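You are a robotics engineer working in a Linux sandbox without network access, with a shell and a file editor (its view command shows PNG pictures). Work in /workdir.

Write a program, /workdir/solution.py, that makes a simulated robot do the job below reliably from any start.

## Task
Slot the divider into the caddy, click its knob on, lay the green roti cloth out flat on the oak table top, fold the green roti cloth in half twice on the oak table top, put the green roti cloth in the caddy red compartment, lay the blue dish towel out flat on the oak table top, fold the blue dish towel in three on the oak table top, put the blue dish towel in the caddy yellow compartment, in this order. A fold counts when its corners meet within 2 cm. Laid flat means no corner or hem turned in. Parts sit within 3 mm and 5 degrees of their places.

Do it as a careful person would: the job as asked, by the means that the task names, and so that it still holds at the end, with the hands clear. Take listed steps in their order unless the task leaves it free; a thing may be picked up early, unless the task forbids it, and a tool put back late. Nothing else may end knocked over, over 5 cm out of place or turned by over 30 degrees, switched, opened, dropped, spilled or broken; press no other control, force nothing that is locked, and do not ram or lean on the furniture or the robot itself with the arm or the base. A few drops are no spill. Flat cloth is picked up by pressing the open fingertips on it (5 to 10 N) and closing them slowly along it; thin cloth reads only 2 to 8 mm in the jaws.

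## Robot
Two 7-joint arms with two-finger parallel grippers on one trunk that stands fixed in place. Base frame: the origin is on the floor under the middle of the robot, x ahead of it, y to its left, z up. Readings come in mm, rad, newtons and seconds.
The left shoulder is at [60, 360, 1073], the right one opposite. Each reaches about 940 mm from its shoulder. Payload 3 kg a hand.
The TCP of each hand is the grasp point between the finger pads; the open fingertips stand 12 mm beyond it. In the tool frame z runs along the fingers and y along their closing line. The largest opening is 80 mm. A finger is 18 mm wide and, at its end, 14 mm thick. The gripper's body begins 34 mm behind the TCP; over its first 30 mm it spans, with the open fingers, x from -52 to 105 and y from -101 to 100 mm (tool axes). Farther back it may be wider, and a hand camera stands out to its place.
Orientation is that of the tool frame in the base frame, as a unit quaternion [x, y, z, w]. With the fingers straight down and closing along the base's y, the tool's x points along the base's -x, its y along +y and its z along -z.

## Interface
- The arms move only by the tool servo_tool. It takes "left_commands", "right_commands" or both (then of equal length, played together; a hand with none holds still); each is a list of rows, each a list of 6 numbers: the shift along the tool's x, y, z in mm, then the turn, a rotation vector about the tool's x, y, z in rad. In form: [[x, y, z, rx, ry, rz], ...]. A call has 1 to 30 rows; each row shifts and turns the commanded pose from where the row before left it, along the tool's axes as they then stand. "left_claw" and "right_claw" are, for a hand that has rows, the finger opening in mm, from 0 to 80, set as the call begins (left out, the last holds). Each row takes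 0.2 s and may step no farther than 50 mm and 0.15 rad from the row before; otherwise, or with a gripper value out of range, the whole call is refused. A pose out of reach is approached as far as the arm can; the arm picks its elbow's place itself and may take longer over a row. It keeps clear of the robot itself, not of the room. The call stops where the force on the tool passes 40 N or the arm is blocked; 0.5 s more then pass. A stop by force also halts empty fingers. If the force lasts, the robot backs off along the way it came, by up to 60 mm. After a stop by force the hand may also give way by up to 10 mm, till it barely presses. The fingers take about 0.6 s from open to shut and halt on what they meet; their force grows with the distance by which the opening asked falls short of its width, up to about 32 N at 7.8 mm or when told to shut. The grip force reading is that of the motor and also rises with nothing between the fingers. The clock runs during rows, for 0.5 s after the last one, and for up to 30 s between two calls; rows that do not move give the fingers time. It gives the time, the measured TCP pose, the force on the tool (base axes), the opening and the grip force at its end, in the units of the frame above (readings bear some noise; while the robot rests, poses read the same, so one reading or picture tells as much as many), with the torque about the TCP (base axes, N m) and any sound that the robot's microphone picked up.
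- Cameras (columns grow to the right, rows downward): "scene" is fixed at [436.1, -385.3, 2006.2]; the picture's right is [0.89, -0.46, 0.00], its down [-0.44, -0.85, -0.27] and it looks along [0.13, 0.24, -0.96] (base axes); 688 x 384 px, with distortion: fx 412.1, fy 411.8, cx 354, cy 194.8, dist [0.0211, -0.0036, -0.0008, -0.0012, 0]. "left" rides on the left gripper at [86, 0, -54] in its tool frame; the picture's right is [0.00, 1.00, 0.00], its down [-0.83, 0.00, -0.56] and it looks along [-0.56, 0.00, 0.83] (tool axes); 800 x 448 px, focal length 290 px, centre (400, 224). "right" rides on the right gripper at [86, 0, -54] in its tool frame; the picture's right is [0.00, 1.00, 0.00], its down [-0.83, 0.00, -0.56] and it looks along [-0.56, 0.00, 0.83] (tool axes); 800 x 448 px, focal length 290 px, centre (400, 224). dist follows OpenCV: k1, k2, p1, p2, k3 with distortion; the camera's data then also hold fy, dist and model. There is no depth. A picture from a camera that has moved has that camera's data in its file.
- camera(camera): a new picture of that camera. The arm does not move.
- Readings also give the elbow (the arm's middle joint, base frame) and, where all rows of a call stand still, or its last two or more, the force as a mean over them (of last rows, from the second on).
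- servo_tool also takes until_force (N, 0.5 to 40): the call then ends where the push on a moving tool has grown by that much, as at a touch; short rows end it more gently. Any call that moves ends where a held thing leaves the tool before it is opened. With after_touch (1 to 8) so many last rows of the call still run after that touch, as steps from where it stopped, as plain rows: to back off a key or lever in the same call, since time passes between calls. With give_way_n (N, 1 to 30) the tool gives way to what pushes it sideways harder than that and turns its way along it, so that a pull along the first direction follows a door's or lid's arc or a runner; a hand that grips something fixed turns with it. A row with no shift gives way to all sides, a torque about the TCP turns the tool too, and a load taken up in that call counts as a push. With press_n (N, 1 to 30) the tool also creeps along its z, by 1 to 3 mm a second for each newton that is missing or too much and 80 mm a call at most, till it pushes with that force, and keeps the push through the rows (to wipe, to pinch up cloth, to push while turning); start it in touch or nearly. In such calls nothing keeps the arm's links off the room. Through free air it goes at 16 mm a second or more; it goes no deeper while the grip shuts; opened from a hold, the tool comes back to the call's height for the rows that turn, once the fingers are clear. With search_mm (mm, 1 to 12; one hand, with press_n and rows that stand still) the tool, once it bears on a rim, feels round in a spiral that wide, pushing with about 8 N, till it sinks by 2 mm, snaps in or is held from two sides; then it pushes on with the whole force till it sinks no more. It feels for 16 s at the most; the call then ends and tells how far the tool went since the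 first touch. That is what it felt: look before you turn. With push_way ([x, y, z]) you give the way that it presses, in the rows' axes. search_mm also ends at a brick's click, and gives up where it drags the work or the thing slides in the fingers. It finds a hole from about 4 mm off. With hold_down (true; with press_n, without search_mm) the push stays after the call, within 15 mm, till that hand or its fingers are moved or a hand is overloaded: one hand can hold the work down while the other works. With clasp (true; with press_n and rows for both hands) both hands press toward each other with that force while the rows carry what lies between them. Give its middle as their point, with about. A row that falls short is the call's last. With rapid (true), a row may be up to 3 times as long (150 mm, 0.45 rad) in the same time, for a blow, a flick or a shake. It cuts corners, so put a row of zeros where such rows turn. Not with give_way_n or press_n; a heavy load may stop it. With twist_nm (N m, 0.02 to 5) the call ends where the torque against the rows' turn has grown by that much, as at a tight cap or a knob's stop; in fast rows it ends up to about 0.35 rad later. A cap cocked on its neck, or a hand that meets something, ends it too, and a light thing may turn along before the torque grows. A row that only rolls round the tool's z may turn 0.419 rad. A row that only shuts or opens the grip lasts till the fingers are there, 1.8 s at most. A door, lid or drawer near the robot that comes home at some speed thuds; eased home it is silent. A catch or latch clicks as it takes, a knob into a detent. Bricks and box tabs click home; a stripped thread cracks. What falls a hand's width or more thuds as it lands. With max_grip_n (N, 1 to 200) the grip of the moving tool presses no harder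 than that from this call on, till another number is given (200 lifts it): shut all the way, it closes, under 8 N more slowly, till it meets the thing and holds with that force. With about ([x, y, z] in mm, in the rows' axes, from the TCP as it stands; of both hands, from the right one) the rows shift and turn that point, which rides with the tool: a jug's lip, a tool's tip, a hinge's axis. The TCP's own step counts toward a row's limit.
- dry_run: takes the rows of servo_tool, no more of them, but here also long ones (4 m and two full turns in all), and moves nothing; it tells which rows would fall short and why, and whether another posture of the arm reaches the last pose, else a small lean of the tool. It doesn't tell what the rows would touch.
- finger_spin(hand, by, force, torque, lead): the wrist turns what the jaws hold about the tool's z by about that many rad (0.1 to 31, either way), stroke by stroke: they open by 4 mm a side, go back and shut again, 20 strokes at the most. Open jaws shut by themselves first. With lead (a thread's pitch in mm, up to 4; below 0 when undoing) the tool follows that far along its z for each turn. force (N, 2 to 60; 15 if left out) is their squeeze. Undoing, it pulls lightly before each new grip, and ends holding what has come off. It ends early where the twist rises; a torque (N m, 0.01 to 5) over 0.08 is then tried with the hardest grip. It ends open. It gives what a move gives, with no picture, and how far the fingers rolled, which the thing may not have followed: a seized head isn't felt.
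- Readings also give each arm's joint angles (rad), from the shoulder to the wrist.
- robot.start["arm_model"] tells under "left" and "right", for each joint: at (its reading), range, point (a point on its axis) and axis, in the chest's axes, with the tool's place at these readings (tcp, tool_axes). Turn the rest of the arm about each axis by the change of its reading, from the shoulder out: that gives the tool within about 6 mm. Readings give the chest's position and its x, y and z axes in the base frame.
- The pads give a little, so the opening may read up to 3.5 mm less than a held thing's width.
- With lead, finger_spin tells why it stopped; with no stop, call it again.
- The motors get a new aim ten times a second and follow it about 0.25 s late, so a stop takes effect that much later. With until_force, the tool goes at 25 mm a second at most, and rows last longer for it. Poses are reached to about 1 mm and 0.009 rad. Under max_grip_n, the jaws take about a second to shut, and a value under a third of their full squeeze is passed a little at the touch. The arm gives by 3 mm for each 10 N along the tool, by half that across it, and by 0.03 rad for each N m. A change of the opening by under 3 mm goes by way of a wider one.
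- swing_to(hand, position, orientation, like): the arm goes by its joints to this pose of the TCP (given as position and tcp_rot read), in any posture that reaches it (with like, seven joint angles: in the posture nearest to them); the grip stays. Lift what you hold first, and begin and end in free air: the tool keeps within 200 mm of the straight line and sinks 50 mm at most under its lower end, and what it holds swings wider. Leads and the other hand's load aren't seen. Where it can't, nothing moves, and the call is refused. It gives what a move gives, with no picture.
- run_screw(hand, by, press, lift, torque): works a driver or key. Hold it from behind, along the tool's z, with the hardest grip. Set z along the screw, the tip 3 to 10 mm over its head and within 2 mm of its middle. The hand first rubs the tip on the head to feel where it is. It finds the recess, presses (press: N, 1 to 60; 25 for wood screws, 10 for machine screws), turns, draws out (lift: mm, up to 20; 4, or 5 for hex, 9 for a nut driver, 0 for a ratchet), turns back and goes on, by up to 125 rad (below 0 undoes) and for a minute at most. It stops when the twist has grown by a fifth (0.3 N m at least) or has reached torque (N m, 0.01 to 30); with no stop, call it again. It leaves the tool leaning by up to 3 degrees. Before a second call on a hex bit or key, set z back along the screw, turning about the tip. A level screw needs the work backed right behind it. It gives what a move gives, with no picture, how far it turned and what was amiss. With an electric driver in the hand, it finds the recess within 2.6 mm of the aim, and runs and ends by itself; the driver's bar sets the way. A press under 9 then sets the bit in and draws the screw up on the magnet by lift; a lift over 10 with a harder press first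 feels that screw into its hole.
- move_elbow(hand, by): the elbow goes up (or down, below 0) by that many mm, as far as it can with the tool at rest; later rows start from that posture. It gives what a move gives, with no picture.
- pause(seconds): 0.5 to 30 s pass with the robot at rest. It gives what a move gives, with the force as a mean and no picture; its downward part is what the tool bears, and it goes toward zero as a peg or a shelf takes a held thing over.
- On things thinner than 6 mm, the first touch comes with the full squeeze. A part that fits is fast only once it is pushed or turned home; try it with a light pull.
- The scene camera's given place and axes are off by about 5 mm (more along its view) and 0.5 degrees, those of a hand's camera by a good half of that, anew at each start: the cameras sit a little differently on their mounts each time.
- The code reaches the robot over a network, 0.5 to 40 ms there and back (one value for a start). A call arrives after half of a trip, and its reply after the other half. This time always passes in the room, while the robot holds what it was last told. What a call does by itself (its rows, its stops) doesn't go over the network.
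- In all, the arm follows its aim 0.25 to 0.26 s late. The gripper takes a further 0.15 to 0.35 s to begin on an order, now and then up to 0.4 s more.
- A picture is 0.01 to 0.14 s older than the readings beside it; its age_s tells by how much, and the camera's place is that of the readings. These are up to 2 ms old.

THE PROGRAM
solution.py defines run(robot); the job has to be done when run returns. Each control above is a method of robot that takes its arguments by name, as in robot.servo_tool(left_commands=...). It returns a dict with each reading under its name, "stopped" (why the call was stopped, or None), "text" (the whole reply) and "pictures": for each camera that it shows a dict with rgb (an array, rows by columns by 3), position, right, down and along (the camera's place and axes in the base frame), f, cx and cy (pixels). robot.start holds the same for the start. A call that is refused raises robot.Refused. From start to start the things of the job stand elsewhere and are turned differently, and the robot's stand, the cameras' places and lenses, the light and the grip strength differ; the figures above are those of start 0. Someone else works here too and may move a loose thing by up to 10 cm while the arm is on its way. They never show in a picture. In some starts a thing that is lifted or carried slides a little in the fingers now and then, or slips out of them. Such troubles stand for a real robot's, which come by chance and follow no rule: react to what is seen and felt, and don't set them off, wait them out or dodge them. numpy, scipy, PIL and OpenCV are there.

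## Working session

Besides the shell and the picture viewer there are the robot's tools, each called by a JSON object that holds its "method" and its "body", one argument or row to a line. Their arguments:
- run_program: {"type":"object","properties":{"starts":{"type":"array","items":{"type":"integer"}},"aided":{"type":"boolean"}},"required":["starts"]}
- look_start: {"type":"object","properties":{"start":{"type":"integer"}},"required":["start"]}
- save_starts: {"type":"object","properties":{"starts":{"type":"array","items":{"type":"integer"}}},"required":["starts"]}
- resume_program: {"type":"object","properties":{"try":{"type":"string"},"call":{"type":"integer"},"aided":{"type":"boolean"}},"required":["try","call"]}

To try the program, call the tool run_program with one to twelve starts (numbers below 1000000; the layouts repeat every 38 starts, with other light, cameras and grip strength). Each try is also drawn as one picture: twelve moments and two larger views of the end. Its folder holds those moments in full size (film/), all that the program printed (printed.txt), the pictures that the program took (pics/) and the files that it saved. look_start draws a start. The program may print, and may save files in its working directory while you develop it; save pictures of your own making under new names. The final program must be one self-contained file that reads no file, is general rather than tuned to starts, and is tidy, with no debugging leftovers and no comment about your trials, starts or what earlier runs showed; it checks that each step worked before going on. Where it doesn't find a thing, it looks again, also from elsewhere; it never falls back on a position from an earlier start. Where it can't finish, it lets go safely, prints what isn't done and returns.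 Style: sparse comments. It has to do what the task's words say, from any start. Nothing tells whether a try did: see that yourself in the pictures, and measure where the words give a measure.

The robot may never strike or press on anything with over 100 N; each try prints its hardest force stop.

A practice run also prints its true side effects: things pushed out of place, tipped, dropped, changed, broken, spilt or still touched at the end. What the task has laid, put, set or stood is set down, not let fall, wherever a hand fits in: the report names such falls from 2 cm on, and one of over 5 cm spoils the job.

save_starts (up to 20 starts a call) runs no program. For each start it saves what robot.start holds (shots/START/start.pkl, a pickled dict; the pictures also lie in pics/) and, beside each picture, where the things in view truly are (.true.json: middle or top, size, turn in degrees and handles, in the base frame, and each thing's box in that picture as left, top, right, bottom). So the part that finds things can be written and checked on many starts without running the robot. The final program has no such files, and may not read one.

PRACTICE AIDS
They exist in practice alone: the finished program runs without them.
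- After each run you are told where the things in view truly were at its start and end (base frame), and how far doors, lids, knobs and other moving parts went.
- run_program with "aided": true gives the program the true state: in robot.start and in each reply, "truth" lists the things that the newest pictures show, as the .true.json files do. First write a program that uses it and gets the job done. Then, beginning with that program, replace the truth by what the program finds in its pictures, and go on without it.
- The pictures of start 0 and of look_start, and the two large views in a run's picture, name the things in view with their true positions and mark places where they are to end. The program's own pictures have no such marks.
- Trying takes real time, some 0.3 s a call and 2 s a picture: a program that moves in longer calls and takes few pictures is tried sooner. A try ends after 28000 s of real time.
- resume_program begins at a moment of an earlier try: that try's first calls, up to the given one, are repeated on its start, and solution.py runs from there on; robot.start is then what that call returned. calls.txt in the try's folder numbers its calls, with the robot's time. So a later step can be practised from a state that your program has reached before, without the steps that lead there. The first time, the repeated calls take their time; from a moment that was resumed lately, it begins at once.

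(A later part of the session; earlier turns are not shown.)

```bash
cd /workdir; cat dev/p3_cloth.py
```

```text
SIZE = {'green': (290.0, 290.0), 'blue': (253.0, 382.0)}
PACKET = {'green': (145.0, 145.0), 'blue': (127.0, 253.0)}
BAY = {'green': (WALL - HALF[1], SLOT - BOARD[1]), 'blue': (SLOT + BOARD[1], HALF[1] - WALL)}
INNER, OUTER = 385.0, 785.0
ASIDE = {'left': (vec(500, 540, 980), tool(-0.9)), 'right': (vec(330, -760, 980), tool(-0.3))}
GENTLY, DEEP = 1.0, 26
SLOWLY = (4, 4, 6, 8, 10, 10, 10)
LIFTS, TRIES = 30, 6
LIFTS, TRIES, CAP = 16, 2, 1050  #dbg
class Capped(Exception): pass  #dbg


def sides_of(q):
    return np.linalg.norm(q - np.roll(q, -1, 0), axis=1)


def crease(q, side, share, inset):
    """Two points on the line that cuts this side of a quadrangle, and the opposite one, at that share."""
    q = np.roll(q, -side, 0)
    a, b = q[0] + share * (q[1] - q[0]), q[3] + share * (q[2] - q[3])
    inset = min(inset, (norm(b - a) - 116) / 2)
    return [a + inset * unit(b - a), b - inset * unit(b - a)]


def splay_for(angle, span):
    """How far two hands lean apart so that one arm clears the other."""
    return 0.17 * np.clip((abs(math.cos(angle)) - 0.35) / 0.3, 0, 1) * (span < 310)


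def over(xy, height):
    return at(xy, TOP + TIP + height)


def above(grips, height):
    return {h: (over(p, height), R) for h, (p, R) in grips.items()}


class Frame:
    """A place on the table for a cloth: u runs away from the robot, v to the left."""

    def __init__(self, centre, angle):
        self.centre, self.u = np.array(centre, float), way(angle)
        self.v = perp(self.u)

    def point(self, along, across):
        return self.centre + along * self.u + across * self.v


class Linen:
    """Finding a cloth and laying it out flat."""
    colour = None

    def __init__(self, bench):
        self.bench, self.arms, self.table = bench, bench.arms, bench.table
        self.edge, self.border = self.table[0] - TABLE[0] + 10, self.table[1] - 10
        if bench.holder:
            end = bench.holder[0] + 110 * lengthways(bench.holder)
            self.border = max(self.border, end[1] + 35 if end[0] < 830 else -math.inf)
        self.last = self.table + vec(-60, 290)
        self.trail = vec(0, 0)

    def recover(self):
        """Set down whatever is held, and bring both arms back to their plain posture."""
        a = self.arms
        held = [h for h in HANDS if GENTLY + 0.2 < a.width(h) < 15]
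        if held:
            drop = min(a.aim[h][0][2] for h in held) - TOP - 35
            a.play(a.route([a.shifted(held, -UP * max(drop - 75, 0))], 30))
            a.feel(a.shifted(held, -UP * np.clip(drop, 1, 75)), 5)
        a.hold(HANDS, 2, claw=60)
        a.play(a.route([a.rise()]))
        for h in HANDS:
            a.play(a.route([{h: (at(a.aim[h][0], TOP + 250), a.aim[h][1])}]))
            a.untwist(h, *PARK[h])

    def look_down(self, h, xy, height, yaw=0.0):
        a = self.arms
        if a.read['clock'] > CAP and height > 400: raise Capped  #dbg
        a.move(a.rise(), {h: a.nearer(h, *eye(at(xy - 15 * way(yaw), TOP + height), tool(yaw, -0.35))), OTHER[h]: PARK[OTHER[h]]}, claw=80)
        a.relax()
        return a.look(h)

    def survey(self, height=430):
        """The cloth's outline from above, from elsewhere if it is not wholly in sight."""
        xy, seen = self.last, []
        elsewhere = [self.table + p for p in ((-150, 300), (-150, -300), (100, 250), (100, -300))]
        while len(seen) < 3:
            view = self.look_down('left' if xy[1] > self.table[1] - 80 else 'right', xy, height + 40 * len(seen))
            lo, hi = np.maximum(self.table - TABLE + 10, xy - 420), np.minimum(self.table + TABLE - 10, xy + 420)
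            s = Sheet(view, self.colour, lo, hi, TOP + 2)
            if s.area:
                seen.append(s)
                xy = s.middle
                if s.whole:
                    break
            elif elsewhere:
                xy = elsewhere.pop(0)
            else:
                raise Trouble('it is not in sight')
        self.last = s.middle
        return s

    def touch(self, grips, opening):
        a = self.arms
        a.move(a.rise(), above(grips, 110), above(grips, 60), claw=opening)
        a.move(above(grips, 40), above(grips, 24))
        a.feel(above(grips, 5), 5)

    def press(self, hands, newtons, level=False):
        """Bear down; with level, rock each hand till its two fingertips share the load."""
        a, rock = self.arms, dict.fromkeys(hands, 0.0)
        for _ in range(5):
            a.play({h: [(a.aim[h][0], turn(a.aim[h][1][:, 0], rock[h]) @ a.aim[h][1])] * 4 for h in hands}, press_n=newtons)
            bias = {h: 2000 * a.aim[h][1][:, 0] @ a.read[h + '_moment'] / (newtons * (a.width(h) + 14)) * level for h in hands}
            rock = {h: b * (0.008 + 0.008 * min(abs(b), 1)) for h, b in bias.items()}
            log('rock', *[np.r_[a.force(h)[2], 100 * bias[h]] for h in hands])  #dbg
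            if all(a.force(h)[2] > 0.6 * newtons and abs(bias[h]) < 0.3 for h in hands):
                return

    def narrow(self, hands, steps, still=(0, 0)):
        """Close the pressing fingers by small steps, so that the cloth rises; the finger toward `still` stays put."""
        a, openings = self.arms, {h: self.arms.width(h) for h in hands}
        for step, closed in zip(steps, np.cumsum(steps)):
            a.play(a.route([a.shifted(hands, at(still, 0) * step / 2)]), claw={h: openings[h] - closed for h in hands}, press_n=8)

    def shut(self, hands, steps=(), still=(0, 0)):
        """Close the pressing fingers; True if each hand has a fold of cloth, else they open again."""
        a, openings = self.arms, {h: self.arms.width(h) for h in hands}
        self.narrow(hands, steps, still)
        for _ in range(2):
            if a.hold(hands, 3, claw=GENTLY, press_n=8):
                break
        say(a, 'pinch')  #dbg
        log('widths', int(max(openings.values())), [a.width(h) for h in hands])  #dbg
        if getattr(self, 'peek', 0): jaws(self, hands); print('w', *[a.width(h) for h in hands], end=' ')  #dbg
        if all(GENTLY + 0.2 < a.width(h) < 26 for h in hands):
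            return True
        print('MISS', end=' ')  #dbg
        a.hold(hands, 4, claw={h: min(w, 80) for h, w in openings.items()}, press_n=6)
        return False

    def pinch(self, grips, opening, steps=(), still=(0, 0)):
        self.touch(grips, opening)
        self.press(grips, 8, level=bool(steps))
        return self.shut(grips, steps, still)

    def usable(self, h, p, R, opening=40):
        a, q = self.arms, over(p, 3)
        fingers = [vec(x, side * (opening / 2 + y), TIP) for x in (-9, 9) for y in (0, 14) for side in (-1, 1)] + [vec(0, y, TIP) for y in (-10, 0, 10)]
        return (a.spare(h, q, R) > 2 and a.radius(h, q) > 340 and abs(a.roll(h, q, R)) < 2.75 and p[0] > self.edge + 8
                and self.bench.room(q + np.vstack([HAND, fingers]) @ R.T + self.on_floor(p) * 6 * UP, hollow=True) > 1)

    def on_floor(self, p):
        caddy = self.bench.caddy
        return (abs((at(p, 0) - caddy[0]) @ caddy[1])[:2] < HALF).all()

    def grip(self, h, p, yaw, splay=0.0):
        """A pose for a pinch at p, leaning about the closing line if reach or the caddy call for it."""
        for lean in (splay, 0, -0.15, 0.15, -0.3, 0.3, -0.45):
            if self.usable(h, p, tool(yaw, lean)):
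                return p, tool(yaw, lean)

    def pair(self, points, ways):
        """Share two grips out between the hands; each camera looks along its way."""
        for hands in (HANDS, HANDS[::-1]):
            gap = (points[0] - points[1]) * SIDE[hands[0]]
            if gap[1] > -40 and norm(gap) > 130 + 60 * unit(gap)[0] ** 2:
                grips = {h: self.grip(h, p, heading(d), splay_for(heading(gap), norm(gap))) for h, p, d in zip(hands, points, ways)}
                if all(grips.values()):
                    return grips

    def options(self, s, inset):
        """Ways to lift the cloth by two points: score, grips, the way into the cloth, its length that way, kind."""
        n, (short, long) = len(s.rim), SIZE[s.colour]
        edge = lambda k: s.rim[k % n] + inset * s.inward[k % n]
        margin = lambda span: int(np.clip(span / 2 - 101, 17, 38))
        sides = lambda k, m: (long, short) if s.lengthwise[(k + np.arange(m)) % n].mean() > 0.5 else (short, long)
        for k0, m in s.hems:
            i, j = (k0 + margin(m)) % n, (k0 + m - margin(m)) % n
            grips = self.pair([edge(i), edge(j)], [s.along[(i + 5) % n], -s.along[j - 5]])
            if grips:
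                body, (full, hang) = perp(unit(s.rim[j] - s.rim[i])), sides(k0, m)
                share = min(m / full, 1.0)
                score = 230 + 370 * share + 150 * share * (s.square_at(k0) + s.square_at(k0 + m)) - 50 * body @ self.trail
                yield score, grips, body, hang, 'hem'
        for c in s.corners:
            for d in s.corners:
                u, gap = unit(d.point - c.point), norm(d.point - c.point)
                if c.square * d.square > 0.07 and c.ways[1] @ u > 0.8 and d.ways[0] @ u < -0.8:
                    full, hang = sides(c.k, (d.k - c.k) % n)
                    grips = -60 < gap - full < 15 and self.pair([edge(c.k + margin(gap)), edge(d.k - margin(gap))], [c.ways[1], d.ways[0]])
                    if grips:
                        yield 330 + 500 * math.sqrt(c.square * d.square) - 50 * perp(u) @ self.trail, grips, perp(u), hang, 'hem'
        for c, d in itertools.permutations(s.corners, 2):
            u, gap = unit(d.point - c.point), norm(d.point - c.point)
            for sense, hem in zip((-1, 1), c.ways):
                full, hang = sides(c.k + min(0, 40 * sense), 40)
                if c.square > 0.15 and hem @ u > 0.85 and 0.6 < gap / full < 1.04:
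                    grips = self.pair([edge(c.k + sense * 22), d.point + (inset + DEEP) * d.inward], [hem, d.inward])
                    if grips:
                        yield 330 + 200 * math.sqrt(c.square) + 100 * gap / full * (hem @ u) ** 4, grips, sense * perp(u), hang, 'next'
        for k0, m in s.hems:
            for end, d in ((k0, 1), (k0 + m, -1)):
                k = (end + d * min(m - 14, 110)) % n
                for c in s.corners:
                    p, q = edge(k), c.point + (inset + DEEP) * c.inward
                    reach = norm(c.point - s.rim[end % n])
                    grips = norm(q - p) > 200 and self.pair([p, q], [s.along[k] * np.sign(s.along[k] @ (q - p)), c.inward])
                    if grips:
                        body = perp(unit(q - p)) * np.sign(perp(q - p) @ s.inward[k])
                        score = 170 * s.square_at(end) + 100 * c.square + min(m, 124) + 0.5 * min(reach, 380) - max(reach - 390, 0)
                        yield score, grips, body, 0.45 * (short + long), 'skew'

    def place(self, length, width):
        """Where a cloth of this size lies best within reach of both hands."""
        def room(f):
            gaps = [f.point(-length / 2, -width / 2)[0] - self.edge - 5]
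            for h in HANDS:
                for end in (-1, 1):
                    r = self.arms.radius(h, f.point(end * (length / 2 - 10), SIDE[h] * (width / 2 - 18)))
                    gaps += [r - INNER, OUTER - r]
            return min(gaps + [25]) - 20 * abs(heading(f.u) + 0.1) - abs(f.centre[0] - 590) / 50
        return max((Frame((x, self.border + (width * math.cos(t) + length * math.sin(t)) / 2), -t)
                    for x in range(500, 720, 10) for t in np.arange(0, 0.6, 0.05)), key=room)

    def duo(self, centre, angle, span, height, tilt=0.0, splay=0.0):
        """Both hands on a line, the left one toward angle, their fingers tilted about it."""
        splay = max(splay, splay_for(angle, span))
        turned = lambda h, t: turn(at(way(angle), 0), t) @ tool(angle + math.pi * (h == 'left'), splay)
        return {h: self.arms.stretched(h, over(centre + SIDE[h] * span / 2 * way(angle), height), turned(h, t), 0.3)
                for h, t in zip(HANDS, np.broadcast_to(tilt, 2))}

    def sweep(self, span, stops, splay=0.0):
        """Poses for both hands through stops of centre, angle, height and tilt."""
        poses = []
        for now, stop in zip(stops, stops[1:]):
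            n = int(abs(stop[1] - now[1]) / 0.13) + 1
            for t in np.arange(1, n + 1) / n:
                centre, angle, height, tilt = (x + (y - x) * t for x, y in zip(now, stop))
                poses.append(self.duo(centre, angle, span, height, tilt, splay))
        return poses

    def abreast(self, f, along, span, height, tilt=0.0):
        return self.duo(f.point(along, 0), heading(f.v), span, height, tilt, 0.15 * (span < 170))

    def within(self, f, along, span, height):
        a = self.arms
        while abs(along) > 5 and any(a.spare(h, p, R) < 5 or a.radius(h, p) < INNER - 25 - height / 5 for h, (p, R) in self.abreast(f, along, span, height).items()):
            along -= 5 * np.sign(along)
        return along

    def spread(self, grips, body, length, misses, turn_over):
        """Lift by two grips, pull taut, shake and lay down dragging, maybe other side up; None if out of reach."""
        a = self.arms
        gap = grips['left'][0] - grips['right'][0]
        span, hang, angle = norm(gap) - 10, length - 30, wrap(heading(gap) - 1.5) + 1.5
        ahead, top = -1 if (perp(gap) @ body < 0) != turn_over else 1, hang + 45
        f = self.place(length, np.clip(span + 95, 257, SIZE[self.colour][1]))
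        middle = self.within(f, -ahead * 60, span + 150, top)
        centre = grips['right'][0] + gap / 2
        lift = [above(grips, 70)] + self.sweep(span, [(centre, angle, 70, 0), (centre, angle, 130, 0), (f.point(middle, 0), heading(f.v), top, 0)], 0.15 * (span < 170))
        if not a.can(above(grips, 110), above(grips, 0), *lift):
            return None
        if not self.pinch(grips, 40 + 8 * misses):
            return False
        a.move(*lift, step=40)
        a.feel(self.abreast(f, middle, span + 150, top), 2.5)
        was = span  #dbg
        span = norm(a.pose('left')[0] - a.pose('right')[0]) - 5
        log('spread', ahead, was, span); log('w', a.width('left'), a.width('right'))  #dbg
        f = self.place(length, np.clip(span + 85, 257, SIZE[self.colour][1]))
        self.last = f.centre
        end = self.within(f, ahead * (length / 2 - 32), span, 0)
        start = self.within(f, end - ahead * (hang + 100), span, top)
        a.move(self.abreast(f, start, span, top))
        a.move(*[self.abreast(f, start + ahead * d, span, top) for d in (110, 0, 110, 0, 0, 0, 0, 0)], step=140, rapid=True)
        graze = np.clip(abs(end - start) - hang + 35, 30, 120)
        a.move(self.abreast(f, start, span, hang + 14), self.abreast(f, start + ahead * graze, span, hang - 14),
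               self.abreast(f, end - ahead * 15, span, 38, -0.2 * ahead), self.abreast(f, end, span, 25, -0.5 * ahead), step=36)
        say(a, 'laid')  #dbg
        a.hold(HANDS, 2, claw=56)
        self.trail = -ahead * f.u
        return True

    def brush(self, q, k, gap):
        """Pin the cloth behind a turned-up corner with one finger and brush it open with the other; False if out of reach."""
        a, out = self.arms, -unit(unit(q[k - 1] - q[k]) + unit(q[k - 3] - q[k]))
        pin, openings = q[k] - (2 * gap + 18) * out, np.linspace(3, min(2 * gap + 14, 80), 6)
        heel = lambda R, opening: turn(at(perp(out), 0), -1.3 / (opening + 21)) @ R
        for h, side in itertools.product(sorted(HANDS, key=lambda h: abs(a.radius(h, pin) - 570)), (1, -1)):
            grip = self.grip(h, pin + out * openings[-1] / 2, heading(out) + side * math.pi / 2)
            start = grip and {h: (pin, heel(grip[1], 3))}
            if grip and self.usable(h, *start[h]) and a.can({OTHER[h]: PARK[OTHER[h]]}, above(start, 110), above(start, 0), above({h: grip}, 0)):
                break
        else:
            return False
        a.move(a.rise(), {OTHER[h]: PARK['right'] if h == 'left' else ASIDE['left']})
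        self.touch(start, 3)
        self.press([h], 7)
        spy(self, 'brush', [h])  #dbg
        for opening in openings[1:]:
            a.play({h: [(at(pin + out * opening / 2, a.aim[h][0][2]), heel(grip[1], opening))]}, claw=opening, press_n=7)
        spy(self, 'brush', [h])  #dbg
        a.play({h: [(a.aim[h][0], turn(at(perp(out), 0), 0.01) @ grip[1])] * 4}, press_n=7)
        return True

    def holds(self, s, misses, inmost):
        """Single grips on the cloth, the best first: behind its corners and other tips, then on any part of it."""
        tips = s.corners + [Corner(s, k) for k in range(0, len(s.rim), 30) if s.bend[k] > 0.2]
        tips.sort(key=lambda c: -c.square - norm(c.point - s.middle) / 150 - (c in s.corners))
        for c in [] if inmost else tips[misses // 2:]:
            yield c.point + (14 + DEEP - 10 * (misses % 2)) * c.inward, heading(-c.inward)
        depth = ndimage.distance_transform_edt(s.mask)[::14, ::14]
        for k in np.argsort(-depth.ravel())[misses:(depth > 8).sum()]:
            for yaw in (1.57, 0):
                yield s.lo + 14 * vec(*np.unravel_index(k, depth.shape))[::-1], yaw

    def trawl(self, s, start, end, misses=0, inmost=False):
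        """Lift by one point and lay down dragging, that point first; the right hand fetches it from afar."""
        a = self.arms
        for h in HANDS if s.middle[1] > self.table[1] - 60 else ['right']:
            if h == 'right':
                start, end = vec(start[0], self.border - 20), vec(start[0], self.border + 170)
            ahead = heading(end - start)
            for p, yaw in self.holds(s, misses, inmost):
                flip = min((0, math.pi), key=lambda flip: max(abs(a.roll(h, at(q, 0), tool(y + flip))) for q, y in ((p, yaw), (start, ahead), (end, ahead))))
                grip = self.grip(h, p, yaw + flip)
                if grip:
                    break
            else:
                continue
            draw(s, 'one', [p])  #dbg
            print('one' + h[0], end=' ')  #dbg
            a.move(a.rise(), {OTHER[h]: PARK['right'] if h == 'left' else ASIDE['left']})
            if not self.pinch({h: grip}, 34 if inmost else 42):
                return False
            hang = math.hypot(*SIZE[s.colour]) - 40
            pose = lambda xy, height: {h: a.stretched(h, over(xy, height), tool(ahead + flip), 0.35 if height < 100 else 0.6)}
            lift = [pose((2 * p + s.middle) / 3, 200)] if h == 'left' else [a.rise(), pose(p, hang + 90)]
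            a.move(*lift, pose(start, hang + (40 if h == 'left' else 90)), step=40)
            a.hold([h], 2)
            a.move(pose(start, hang), pose(end + 30 * unit(start - end), 22), pose(end, 10), step=40)
            say(a, 'laid')  #dbg
            a.hold([h], 2, claw=50)
            self.trail, self.last = vec(0, 0), (start + end) / 2
            return True
        raise Trouble('it is out of reach')

    def trawl_across(self, s, misses=0, inmost=False):
        x = max(self.edge + 130, 470)
        return self.trawl(s, vec(x, self.border - 60), vec(x, self.border + (330 if self.colour == 'green' else 390)), misses, inmost)

    def set_aside(self):
        """Move the cloth to the table's left end if it lies where another is to be worked on."""
        for misses in range(4):
            s = self.survey()
            if not ((s.rim[:, 1] < self.border + 360) & (s.rim[:, 0] < 800)).any():
                return
            y = self.table[1] + TABLE[1] - 100
            self.trawl(s, vec(max(430, self.edge + 50), y), vec(830, y), misses)

    def flaws(self, s):
        """By how much the outline falls short of the cloth's full shape: at its worst side, and at each corner."""
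        q, dents = s.quad()
        sides = sides_of(q) if sides_of(q)[0] < sides_of(q)[1] else np.roll(sides_of(q), 1)
        short = np.tile(SIZE[s.colour], 2) - sides
        blunt = np.linalg.norm(s.rim[:, None] - q, axis=2).min(0)
        print('|', s.area // 1000, end=' ')  #dbg
        if s.area > 0.85 * np.prod(SIZE[s.colour]): print('d%d g%d s%d' % (dents.max(), blunt.max(), short.max()), end=' ')  #dbg
        log('survey', s.colour, s.area, sides_of(q), dents, s.hems, [(int(c.k), round(c.square, 2)) for c in s.corners])  #dbg
        return max(dents.max() * (dents.max() > blunt.max() + 3), short.max() - 3, (short[:2] + short[2:]).max() / 2), blunt

    def flatten(self, heap, packet=False):
        """Lift and lay the cloth again and again till all four hems and corners show; gives the corners."""
        full, best, stalls, misses, brushed, allowed = np.prod(SIZE[self.colour]), 0, 0, 0, 0, 9
        for _ in range(LIFTS):
            try:
                s = self.survey()
                (short, blunt), q = self.flaws(s), s.quad()[0]
                flaw, crosswise = max(short, blunt.max()), sides_of(q)[1] > sides_of(q)[0] + 60
                if flaw < allowed and not crosswise:
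                    draw(s, 'flat')  #dbg
                    return q
                nearly = s.area > 0.82 * full
                ear = q[blunt.argmax()] if nearly and short < 25 and allowed < blunt.max() < 50 else None
                if ear is not None and blunt.max() < 34 and blunt.sum() < brushed - 4 and self.brush(q, blunt.argmax(), blunt.max()):
                    draw(s, 'brush'); print('BRUSH', end=' ')  #dbg
                    brushed = blunt.sum()
                    continue
                stalls, brushed = 0 if s.area > 1.06 * best else stalls + (not misses), 0 if ear is None else math.inf
                best, allowed = max(best, s.area), min(allowed + 0.6 * (flaw < 20), 13)

                def merit(option):
                    score, grips, body, length, _ = option
                    if ear is not None:
                        score += min(norm(p - ear) for p, _ in grips.values())
                    if stalls % 4 == 3:
                        return score - 200 * nearly * abs(body[0])
                    return score + length * (4 if flaw < 20 else 1.5 * nearly)
                options = sorted(self.options(s, 14 + 4 * misses), key=merit, reverse=True)
                if heap or not nearly and stalls > 1 or stalls > 7 or misses > 2:
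                    options = [o for o in options if o[0] > 650 and heap and s.area > 0.55 * full]
                done = None
                for _, grips, body, length, kind in options[:5]:
                    done = self.spread(grips, body, length, misses, turn_over=ear is not None)
                    if done is not None:
                        print(kind + 'X' * int(ear is not None), end=' ')  #dbg
                        draw(s, kind, [p for p, R in grips.values()])  #dbg
                        break
                else:
                    done, best = self.trawl_across(s, misses, heap and packet), 0
                misses, heap = 0 if done else (misses + 1) % 6, heap and not done
            except Trouble as e:
                print('TROUBLE', e, end=' ')  #dbg
                self.recover()
        s = self.survey()  #dbg
        if s.area > 0.93 * full and sides_of(s.quad()[0])[1] < sides_of(s.quad()[0])[0] + 60: draw(s, 'flat'); return s.quad()[0]  #dbg
        raise Trouble('it would not lie flat')
```

```bash
cd /workdir; cat dev/p4_fold.py; cat dev/p5_main.py
```

```text
class Folder(Linen):
    """What the folding and stowing of both cloths have in common."""
    done = slack = 0

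    def roomy(self, poses):
        return all(self.bench.room(p + HAND @ R.T, hollow=True) > 3 for p, R in poses)

    def choose(self, plans):
        """Of plans, each two points to pinch and a route from there, the first in reach: its grips, stops and sweep."""
        for ends, route in plans:
            for left, right in sorted((ends, ends[::-1]), key=lambda e: abs(wrap(heading(e[0] - e[1]) - 1.4))):
                centre, angle, span = (left + right) / 2, wrap(heading(left - right) - 1.5) + 1.5, norm(left - right)
                stops = -0.45 < angle < 3.4 and route(centre, angle)
                for first, splay in ((0, 0), (0, 0.12), (0, 0.22), (0.06, 0.12), (0.11, 0.22)) if stops else ():
                    grips = {h: self.grip(h, p, angle + math.pi * (h == 'left'), max(first, splay_for(angle, span))) for h, p in zip(HANDS, (left, right))}
                    sweep = partial(self.sweep, span, splay=splay)
                    poses = sweep([(centre, angle, 0, 0)] + stops)
                    if (all(grips.values()) and self.roomy(pose for both in poses for pose in both.values())
                            and self.arms.can(above(grips, 110), above(grips, 0), *poses)):
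                        log('lift', centre, angle * 57.3, span, first * 100, splay * 100, stops[-1][3])  #dbg
                        return grips, [(centre, angle, 0, 0)] + stops, sweep
                    log('no', all(grips.values()), self.roomy(pose for both in poses for pose in both.values()))  #dbg
        raise Trouble('it is out of reach')

    def lift(self, q, plans, pinch):
        """Pinch with both hands, looking again after a miss; gives the stops to come and their sweep."""
        for _ in range(3):
            grips, stops, sweep = self.choose(plans(q))
            self.peek = 1  #dbg
            if pinch(grips):
                self.peek = 0  #dbg
                return stops, sweep
            self.peek = 0  #dbg
            s = self.survey(370)
            q = s.quad()[0]
            draw(s, 'again'); print('[', *np.int32(sides_of(q)), ']', end=' ')  #dbg
        raise Trouble('the pinch would not take')

    def tidy(self, s, size, under, over):
        """The corners of a folded cloth, whose outline tells by how much its plies miss each other."""
        q, dents = s.quad()
        print('[', *np.int32(sides_of(q)), 'd%d' % dents.max(), 's%d' % max(map(s.stagger, q)), ']', end=' ')  #dbg
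        draw(s, 'fold')  #dbg
        excess = np.sort(sides_of(q)) - np.repeat(size, 2)
        if max(max(map(s.stagger, q)) / 2 - 11, dents.max() - 15, -excess.min() - under, excess.max() - over) > self.slack:
            if self.slack == TRIES - 1: print('BAD', end=' '); return q  #dbg
            raise Trouble('its corners do not meet')
        return q

    def bay(self, x=0.0, y=0.0):
        return self.bench.inside(x, np.mean(BAY[self.colour]) + y, 0)[:2]

    def look_into_bay(self):
        """A view of the compartment from above, and whether the caddy was found in it."""
        view = self.look_down('right', self.bay(0, -25), 300, 1.57)
        return view, self.bench.refit(view)

    def put_in(self, q):
        if not self.look_into_bay()[1]:
            self.bench.find_caddy()
            self.look_into_bay()
        self.stow(q)
        self.last = self.bay()
        self.arms.move(self.arms.rise(150))
        self.arms.move({'left': PARK['left']})
        view, _ = self.look_into_bay()
        across = np.repeat(BAY[self.colour] + vec(2, -2), 2)
        fence = np.array([self.bench.inside(x * (HALF[0] - WALL - 2), y, 0)[:2] for x, y in zip((-1, 1, 1, -1), across)])
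        s = Sheet(view, self.colour, np.maximum(self.bay() - 300, self.table - TABLE + 10), self.bay() + 300, TOP + FLOOR + 4, fence)
        if not s.area:
            raise Trouble('it is not in its compartment')
        q = self.tidy(s, PACKET[self.colour], 20, 19)
        closeups(self, q, 'in')  #dbg

    def put_away(self, heap):
        """Lay flat, fold and stow; whatever goes wrong on the way, start over."""
        for attempt in range(TRIES):
            self.done, self.slack = 0, attempt
            flat = self.flatten(heap or attempt > 0, attempt > 0)
            try:
                self.done = 1
                packet = self.fold(flat)
                self.done = 2
                self.put_in(packet)
                self.done = 3
                print('t%d' % self.arms.read['clock'])  #dbg
                return
            except Trouble as e:
                print('REDO', e, 't%d' % self.arms.read['clock'])  #dbg
                self.recover()
                if attempt == TRIES - 1:
                    raise


class Roti(Folder):
    colour = 'green'

    def fold(self, q):
        return self.quarter(self.halve(q))

    def free_corner(self, h, hem, out, side):
        """The corner of the half that has been laid down, and by how much its edges are out of true."""
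        fence = np.array([hem + x * out + y * side for x, y in ((-90, 0), (100, 0), (100, 230), (-90, 230))])
        s = Sheet(self.arms.look(h), self.colour, hem - 260, hem + 260, TOP + 2, fence)
        if not s.area:
            return hem + 145 * side, math.inf
        draw(s, 'free' + h[0], [hem + 145 * side])  #dbg
        q, dents = s.quad()
        k = np.argmax(q @ (side - out))
        skew = unit(q[k - 1] - q[k]) @ unit(q[(k + 1) % 4] - q[k])
        return q[k], max(dents.max(), 55 * abs(skew)) + 20 * (not s.whole)

    def halve(self, q):
        """Hang the cloth up by a hem, lay its lower half down, turn back and lay the held corners on the free ones."""
        a, size, bearing, inset, opening = self.arms, SIZE[self.colour][0], 0.2, 14, 40
        out, tab = perp(way(bearing)), inset + opening / 2
        hang, fold = size - tab, size / 2 - tab
        hem = vec(max(575, self.edge + 165), np.clip(self.border + 90, 50, 100))

        def back(hem, angle):
            arc = (-0.04, 1.05, 0), (0.29, 0.88, 0), (0.61, 0.58, 0.1), (0.83, 0.36, 0.25), (1, 0.22, 0.5)
            return [(hem + (size / 2 - 2 - x * (fold + 5)) * perp(way(angle)), angle, z * fold, -tilt) for x, z, tilt in arc]

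        def route(drag, centre, angle):
            inward = unit(q.mean(0) - centre)
            if perp(way(angle)) @ inward < 0:
                return None
            up = [(centre + x * inward, angle, z, 0) for x, z in ((20, 70), (110, hang + 45))]
            down = (-53 - drag, 45), (-53 - drag, 14), (72 - drag, -14), (72, -30), (177, -119)
            return up + [(hem + x * out, bearing, hang + z, 0) for x, z in down] + back(hem, bearing)
        plans = lambda q: [(crease(q, k - 1, 1 - inset / size, 22), partial(route, drag)) for drag in (100, 60, 20) for k in (1, 0, 3, 2)]
        stops, sweep = self.lift(q, plans, partial(self.pinch, opening=opening))
        a.move(*sweep(stops[:4]), step=32)
        a.hold(HANDS, 4)
        a.move(*sweep(stops[3:8]), step=32)
        (left, flaw), (right, other) = (self.free_corner(h, hem, out, SIDE[h] * way(bearing)) for h in HANDS)
        print('(%.0f %.0f L%d o%d,%d s%d)' % (flaw, other, norm(left - right), *(np.array([left, right]) - hem) @ out, ((left + right) / 2 - hem) @ way(bearing)), end=' ')  #dbg
        straight = max(flaw - 13, other - 13, abs(norm(left - right) - size) - 11) < self.slack
        straight = straight or self.slack == TRIES - 1  #dbg
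        rest = back((left + right) / 2, heading(left - right)) if straight else [(hem + 262 * out, bearing, 25, 0.5)]
        a.play(a.route(sweep(stops[7:8] + rest), 24))
        say(a, 'laid')  #dbg
        a.hold(HANDS, 2, claw=56)
        self.last = hem + out * size / 4
        if not straight:
            raise Trouble('its lower half would not lie straight')
        q = self.tidy(self.survey(370), (144, 290), 14, 17)
        closeups(self, q, 'half', [out])  #dbg
        return q

    def gather(self, grips):
        """Raise a ridge of both plies, working from the crease toward the open edge, then pinch it at both ends."""
        a, along = self.arms, unit(grips['right'][0] - grips['left'][0])
        hover = lambda shift, height: above({h: (p + shift * along, R) for h, (p, R) in grips.items()}, height)
        a.move(a.rise(), hover(0, 110), hover(0, 60), claw={'left': 64, 'right': 66})
        for shift, onward in ((0, 55), (55, 0)):
            a.move(hover(shift, 34), {'left': hover(shift, 20)['left']})
            a.feel({'left': hover(shift, 5)['left']}, 5)
            self.press(['left'], 8, level=True)
            self.narrow(['left'], SLOWLY[:4])
            a.move({'left': hover(shift, 34)['left']})
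            a.move(hover(onward, 34), claw={'left': 60})
        a.move(hover(0, 20))
        wide_spy(self, 'seed')  #dbg
        a.feel(hover(0, 5), 5)
        self.press(grips, 8, level=True)
        held = self.shut(grips, SLOWLY[:5])
        wide_spy(self, 'shut')  #dbg
        for _ in range(2):
            jammed = [h for h in grips if held and a.width(h) > 5.2]
            if jammed:
                a.move(a.shifted(jammed, 5 * UP))
                a.hold(jammed, 2, claw=30)
                self.press(jammed, 8)
                held = self.shut(jammed)
        return held

    def quarter(self, q):
        """Lift the halved cloth by its middle line and lay it down dragging."""
        a, end = self.arms, vec(max(480, self.edge + 75), self.border + 70)

        def plans(q):
            hang = (SIZE[self.colour][0] - 82) / 2
            down = (205, hang + 45), (205, hang + 14), (90, hang - 12), (15, 30), (0, 14)
            route = lambda centre, angle: [(centre, angle, hang + 45, 0)] + [(end + (x, 0), math.pi / 2, z, 0) for x, z in down]
            return [(crease(q, int(sides_of(q)[1] > sides_of(q)[0]), 0.5, 15), route)]
        stops, sweep = self.lift(q, plans, self.gather)
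        a.move(*sweep(stops[:3]), step=26)
        a.hold(HANDS, 3)
        spy(self, 'hang')  #dbg
        a.move(*sweep(stops[2:]), step=26)
        a.hold(HANDS, 3, claw=70)
        self.last = end + (40, 0)
        q = self.tidy(self.survey(280), PACKET[self.colour], 12, 19)
        closeups(self, q, 'quarter', [vec(-1, 0), perp(way(0.2))])  #dbg
        return q

    def stowing(self, q, sense, facing, back, tilt):
        """The grip at the packet's last crease, the poses that bring it over its compartment and those that lay it in."""
        a, hang = self.arms, 95
        ahead, inward = sense * self.bench.caddy[1][:2, 0], perp(unit(q[0] - q[3]))
        p = (q[0] + q[3]) / 2 + 21 * inward
        yaw = heading(sense * ahead) + facing * math.pi / 2
        lifted = lambda t, height: a.stretched('right', over(p + t * hang * inward, height), tool(yaw + heading(-inward) - heading(ahead)))
        inside = lambda x, height, lean: a.stretched('right', over(self.bay(sense * x), height), tool(yaw, lean, heading(ahead)))
        down = (-back, hang + 70, -0.3), (-back, hang + 20, -0.3), (-5, hang - 8, -0.2), (53, 46, tilt / 2), (73, 30, tilt)
        return lifted(0, 0), [lifted(0.55, 57), lifted(0.85, hang + 130), inside(-back, hang + 130, -0.3)], [inside(*stop) for stop in down]

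    def stow(self, q):
        """Pinch all plies with the right hand and lay the packet into its compartment, dragging."""
        a = self.arms
        a.move(a.rise(), {'left': ASIDE['left'], 'right': PARK['right']})
        for back, tilt, sense, facing in itertools.product((120, 95, 60), (0.4, 0.2), (1, -1), (1, -1)):
            grip, carry, down = self.stowing(q, sense, facing, back, tilt)
            poses = [(grip[0] + 110 * UP, grip[1]), grip] + carry + down
            if (all(abs(a.roll('right', p, R)) < 2.7 and a.spare('right', p, R) > 0 for p, R in poses)
                    and self.roomy([grip] + [pose for pair in zip(down, down[1:]) for pose in a.line('right', *pair, 25)])
                    and a.can(*[{'right': pose} for pose in poses])):
                break
        else:
            raise Trouble('its compartment is out of reach')
        log('stow', back, tilt, sense, facing)  #dbg
        self.peek = 1  #dbg
        if not self.pinch({'right': (grip[0][:2], grip[1])}, 60, SLOWLY, perp(unit(q[0] - q[3]))):
            raise Trouble('the pinch missed')
        self.peek = 0  #dbg
        a.move(*[{'right': pose} for pose in carry], step=28)
        a.hold(['right'], 3)
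        a.move(*[{'right': pose} for pose in down], step=22)
        a.hold(['right'], 3, claw=56)


class Towel(Folder):
    colour = 'blue'

    def fold(self, q):
        """The crease one third along is carried over to the far hem, which leaves three plies."""
        def plans(q):
            hem = (q[1] + q[2]) / 2

            def arc(c, angle):
                ahead, r = unit(hem - c), norm(hem - c) / 2 - 23
                return [(c + ahead * r * (1 - math.cos(t)), angle, (r + 12) * math.sin(t) ** 0.9, 0)
                        for t in np.linspace(0, math.pi, 11)[1:-1]] + [(c + ahead * 2 * r, angle, 14, 0)]
            return [(crease(q, 0, 1 / 3, 18), arc)]
        stops, sweep = self.lift(q, plans, partial(self.pinch, opening=50, steps=SLOWLY[:4]))
        self.arms.move(*sweep(stops), step=26)
        self.arms.hold(HANDS, 3, claw=66)
        self.last = (q[1] + q[2] + q.mean(0)) / 3
        q = self.tidy(self.survey(360), PACKET[self.colour], 16, 18)
        closeups(self, q, 'thirds')  #dbg
        return q

    def stow(self, q):
        """Pinch all plies at the near side, turn, and draw the packet in over the caddy's rim."""
        a, turned = self.arms, heading(self.bench.caddy[1][:, 0]) + math.pi

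        def route(tilts, centre, angle):
            inward = unit(q.mean(0) - centre)
            down = (210, 185), (140, 115), (60, 88), (18, 67), (-19, 52), (-26, 38)
            up = [(centre + x * inward, angle, z, 0) for x, z in ((55, 55), (70, 185))]
            return perp(way(angle)) @ inward < 0 and up + [(self.bay(0, y), turned, z, tilts) for y, z in down]
        plans = lambda q: [(crease(q, 0, 21 / sides_of(q)[0], sides_of(q)[3] / 2 - 104), partial(route, vec(*tilts)))
                           for tilts in ((0.35, 0.35), (0.35, 0.15), (0.2, 0.15), (0.2, 0))]
        stops, sweep = self.lift(q, plans, partial(self.pinch, opening=60, steps=SLOWLY, still=unit(q[1] + q[2] - q[0] - q[3])))
        a.move(*sweep(stops[:4]), step=28)
        a.hold(HANDS, 2)
        spy(self, 'hang')  #dbg
        a.move(*sweep(stops[3:]), step=22)
        spy(self, 'down')  #dbg
        a.hold(HANDS, 3, claw=56)


STEPS = ('slot the divider', 'click the knob on',
         'lay the roti cloth flat', 'fold the roti cloth', 'put the roti cloth into the red compartment',
         'lay the towel flat', 'fold the towel', 'put the towel into the yellow compartment')


def withdraw(arms):
    """Set down whatever is held, and take the hands up and away."""
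    for h in HANDS:
        if GENTLY + 0.2 < arms.width(h) < 30:
            arms.play(arms.route([{h: (over(arms.aim[h][0], 12), arms.aim[h][1])}], 10), until_force=4)
            arms.hold([h], 3, claw=50)
    arms.play(arms.route([arms.rise(200)]))


def run(robot):
    arms = Arms(robot)
    bench, cloths, fitted = Bench(arms), [], 0
    try:
        bench.survey()
        for fit in (bench.slot_divider, bench.click_knob):
            fit()
            fitted += 1
        print('rigid t%d' % arms.read['clock'], end=' ')  #dbg
        roti, towel = cloths = Roti(bench), Towel(bench)
        roti.trawl_across(roti.survey())
        towel.set_aside()
        roti.put_away(heap=False)
        towel.put_away(heap=True)
    except Capped: print('CAP')  #dbg
    except (Trouble, robot.Refused) as reason:
        print(f'Not done ({reason}):', '; '.join(STEPS[fitted + sum(cloth.done for cloth in cloths):]))
    withdraw(arms)
```

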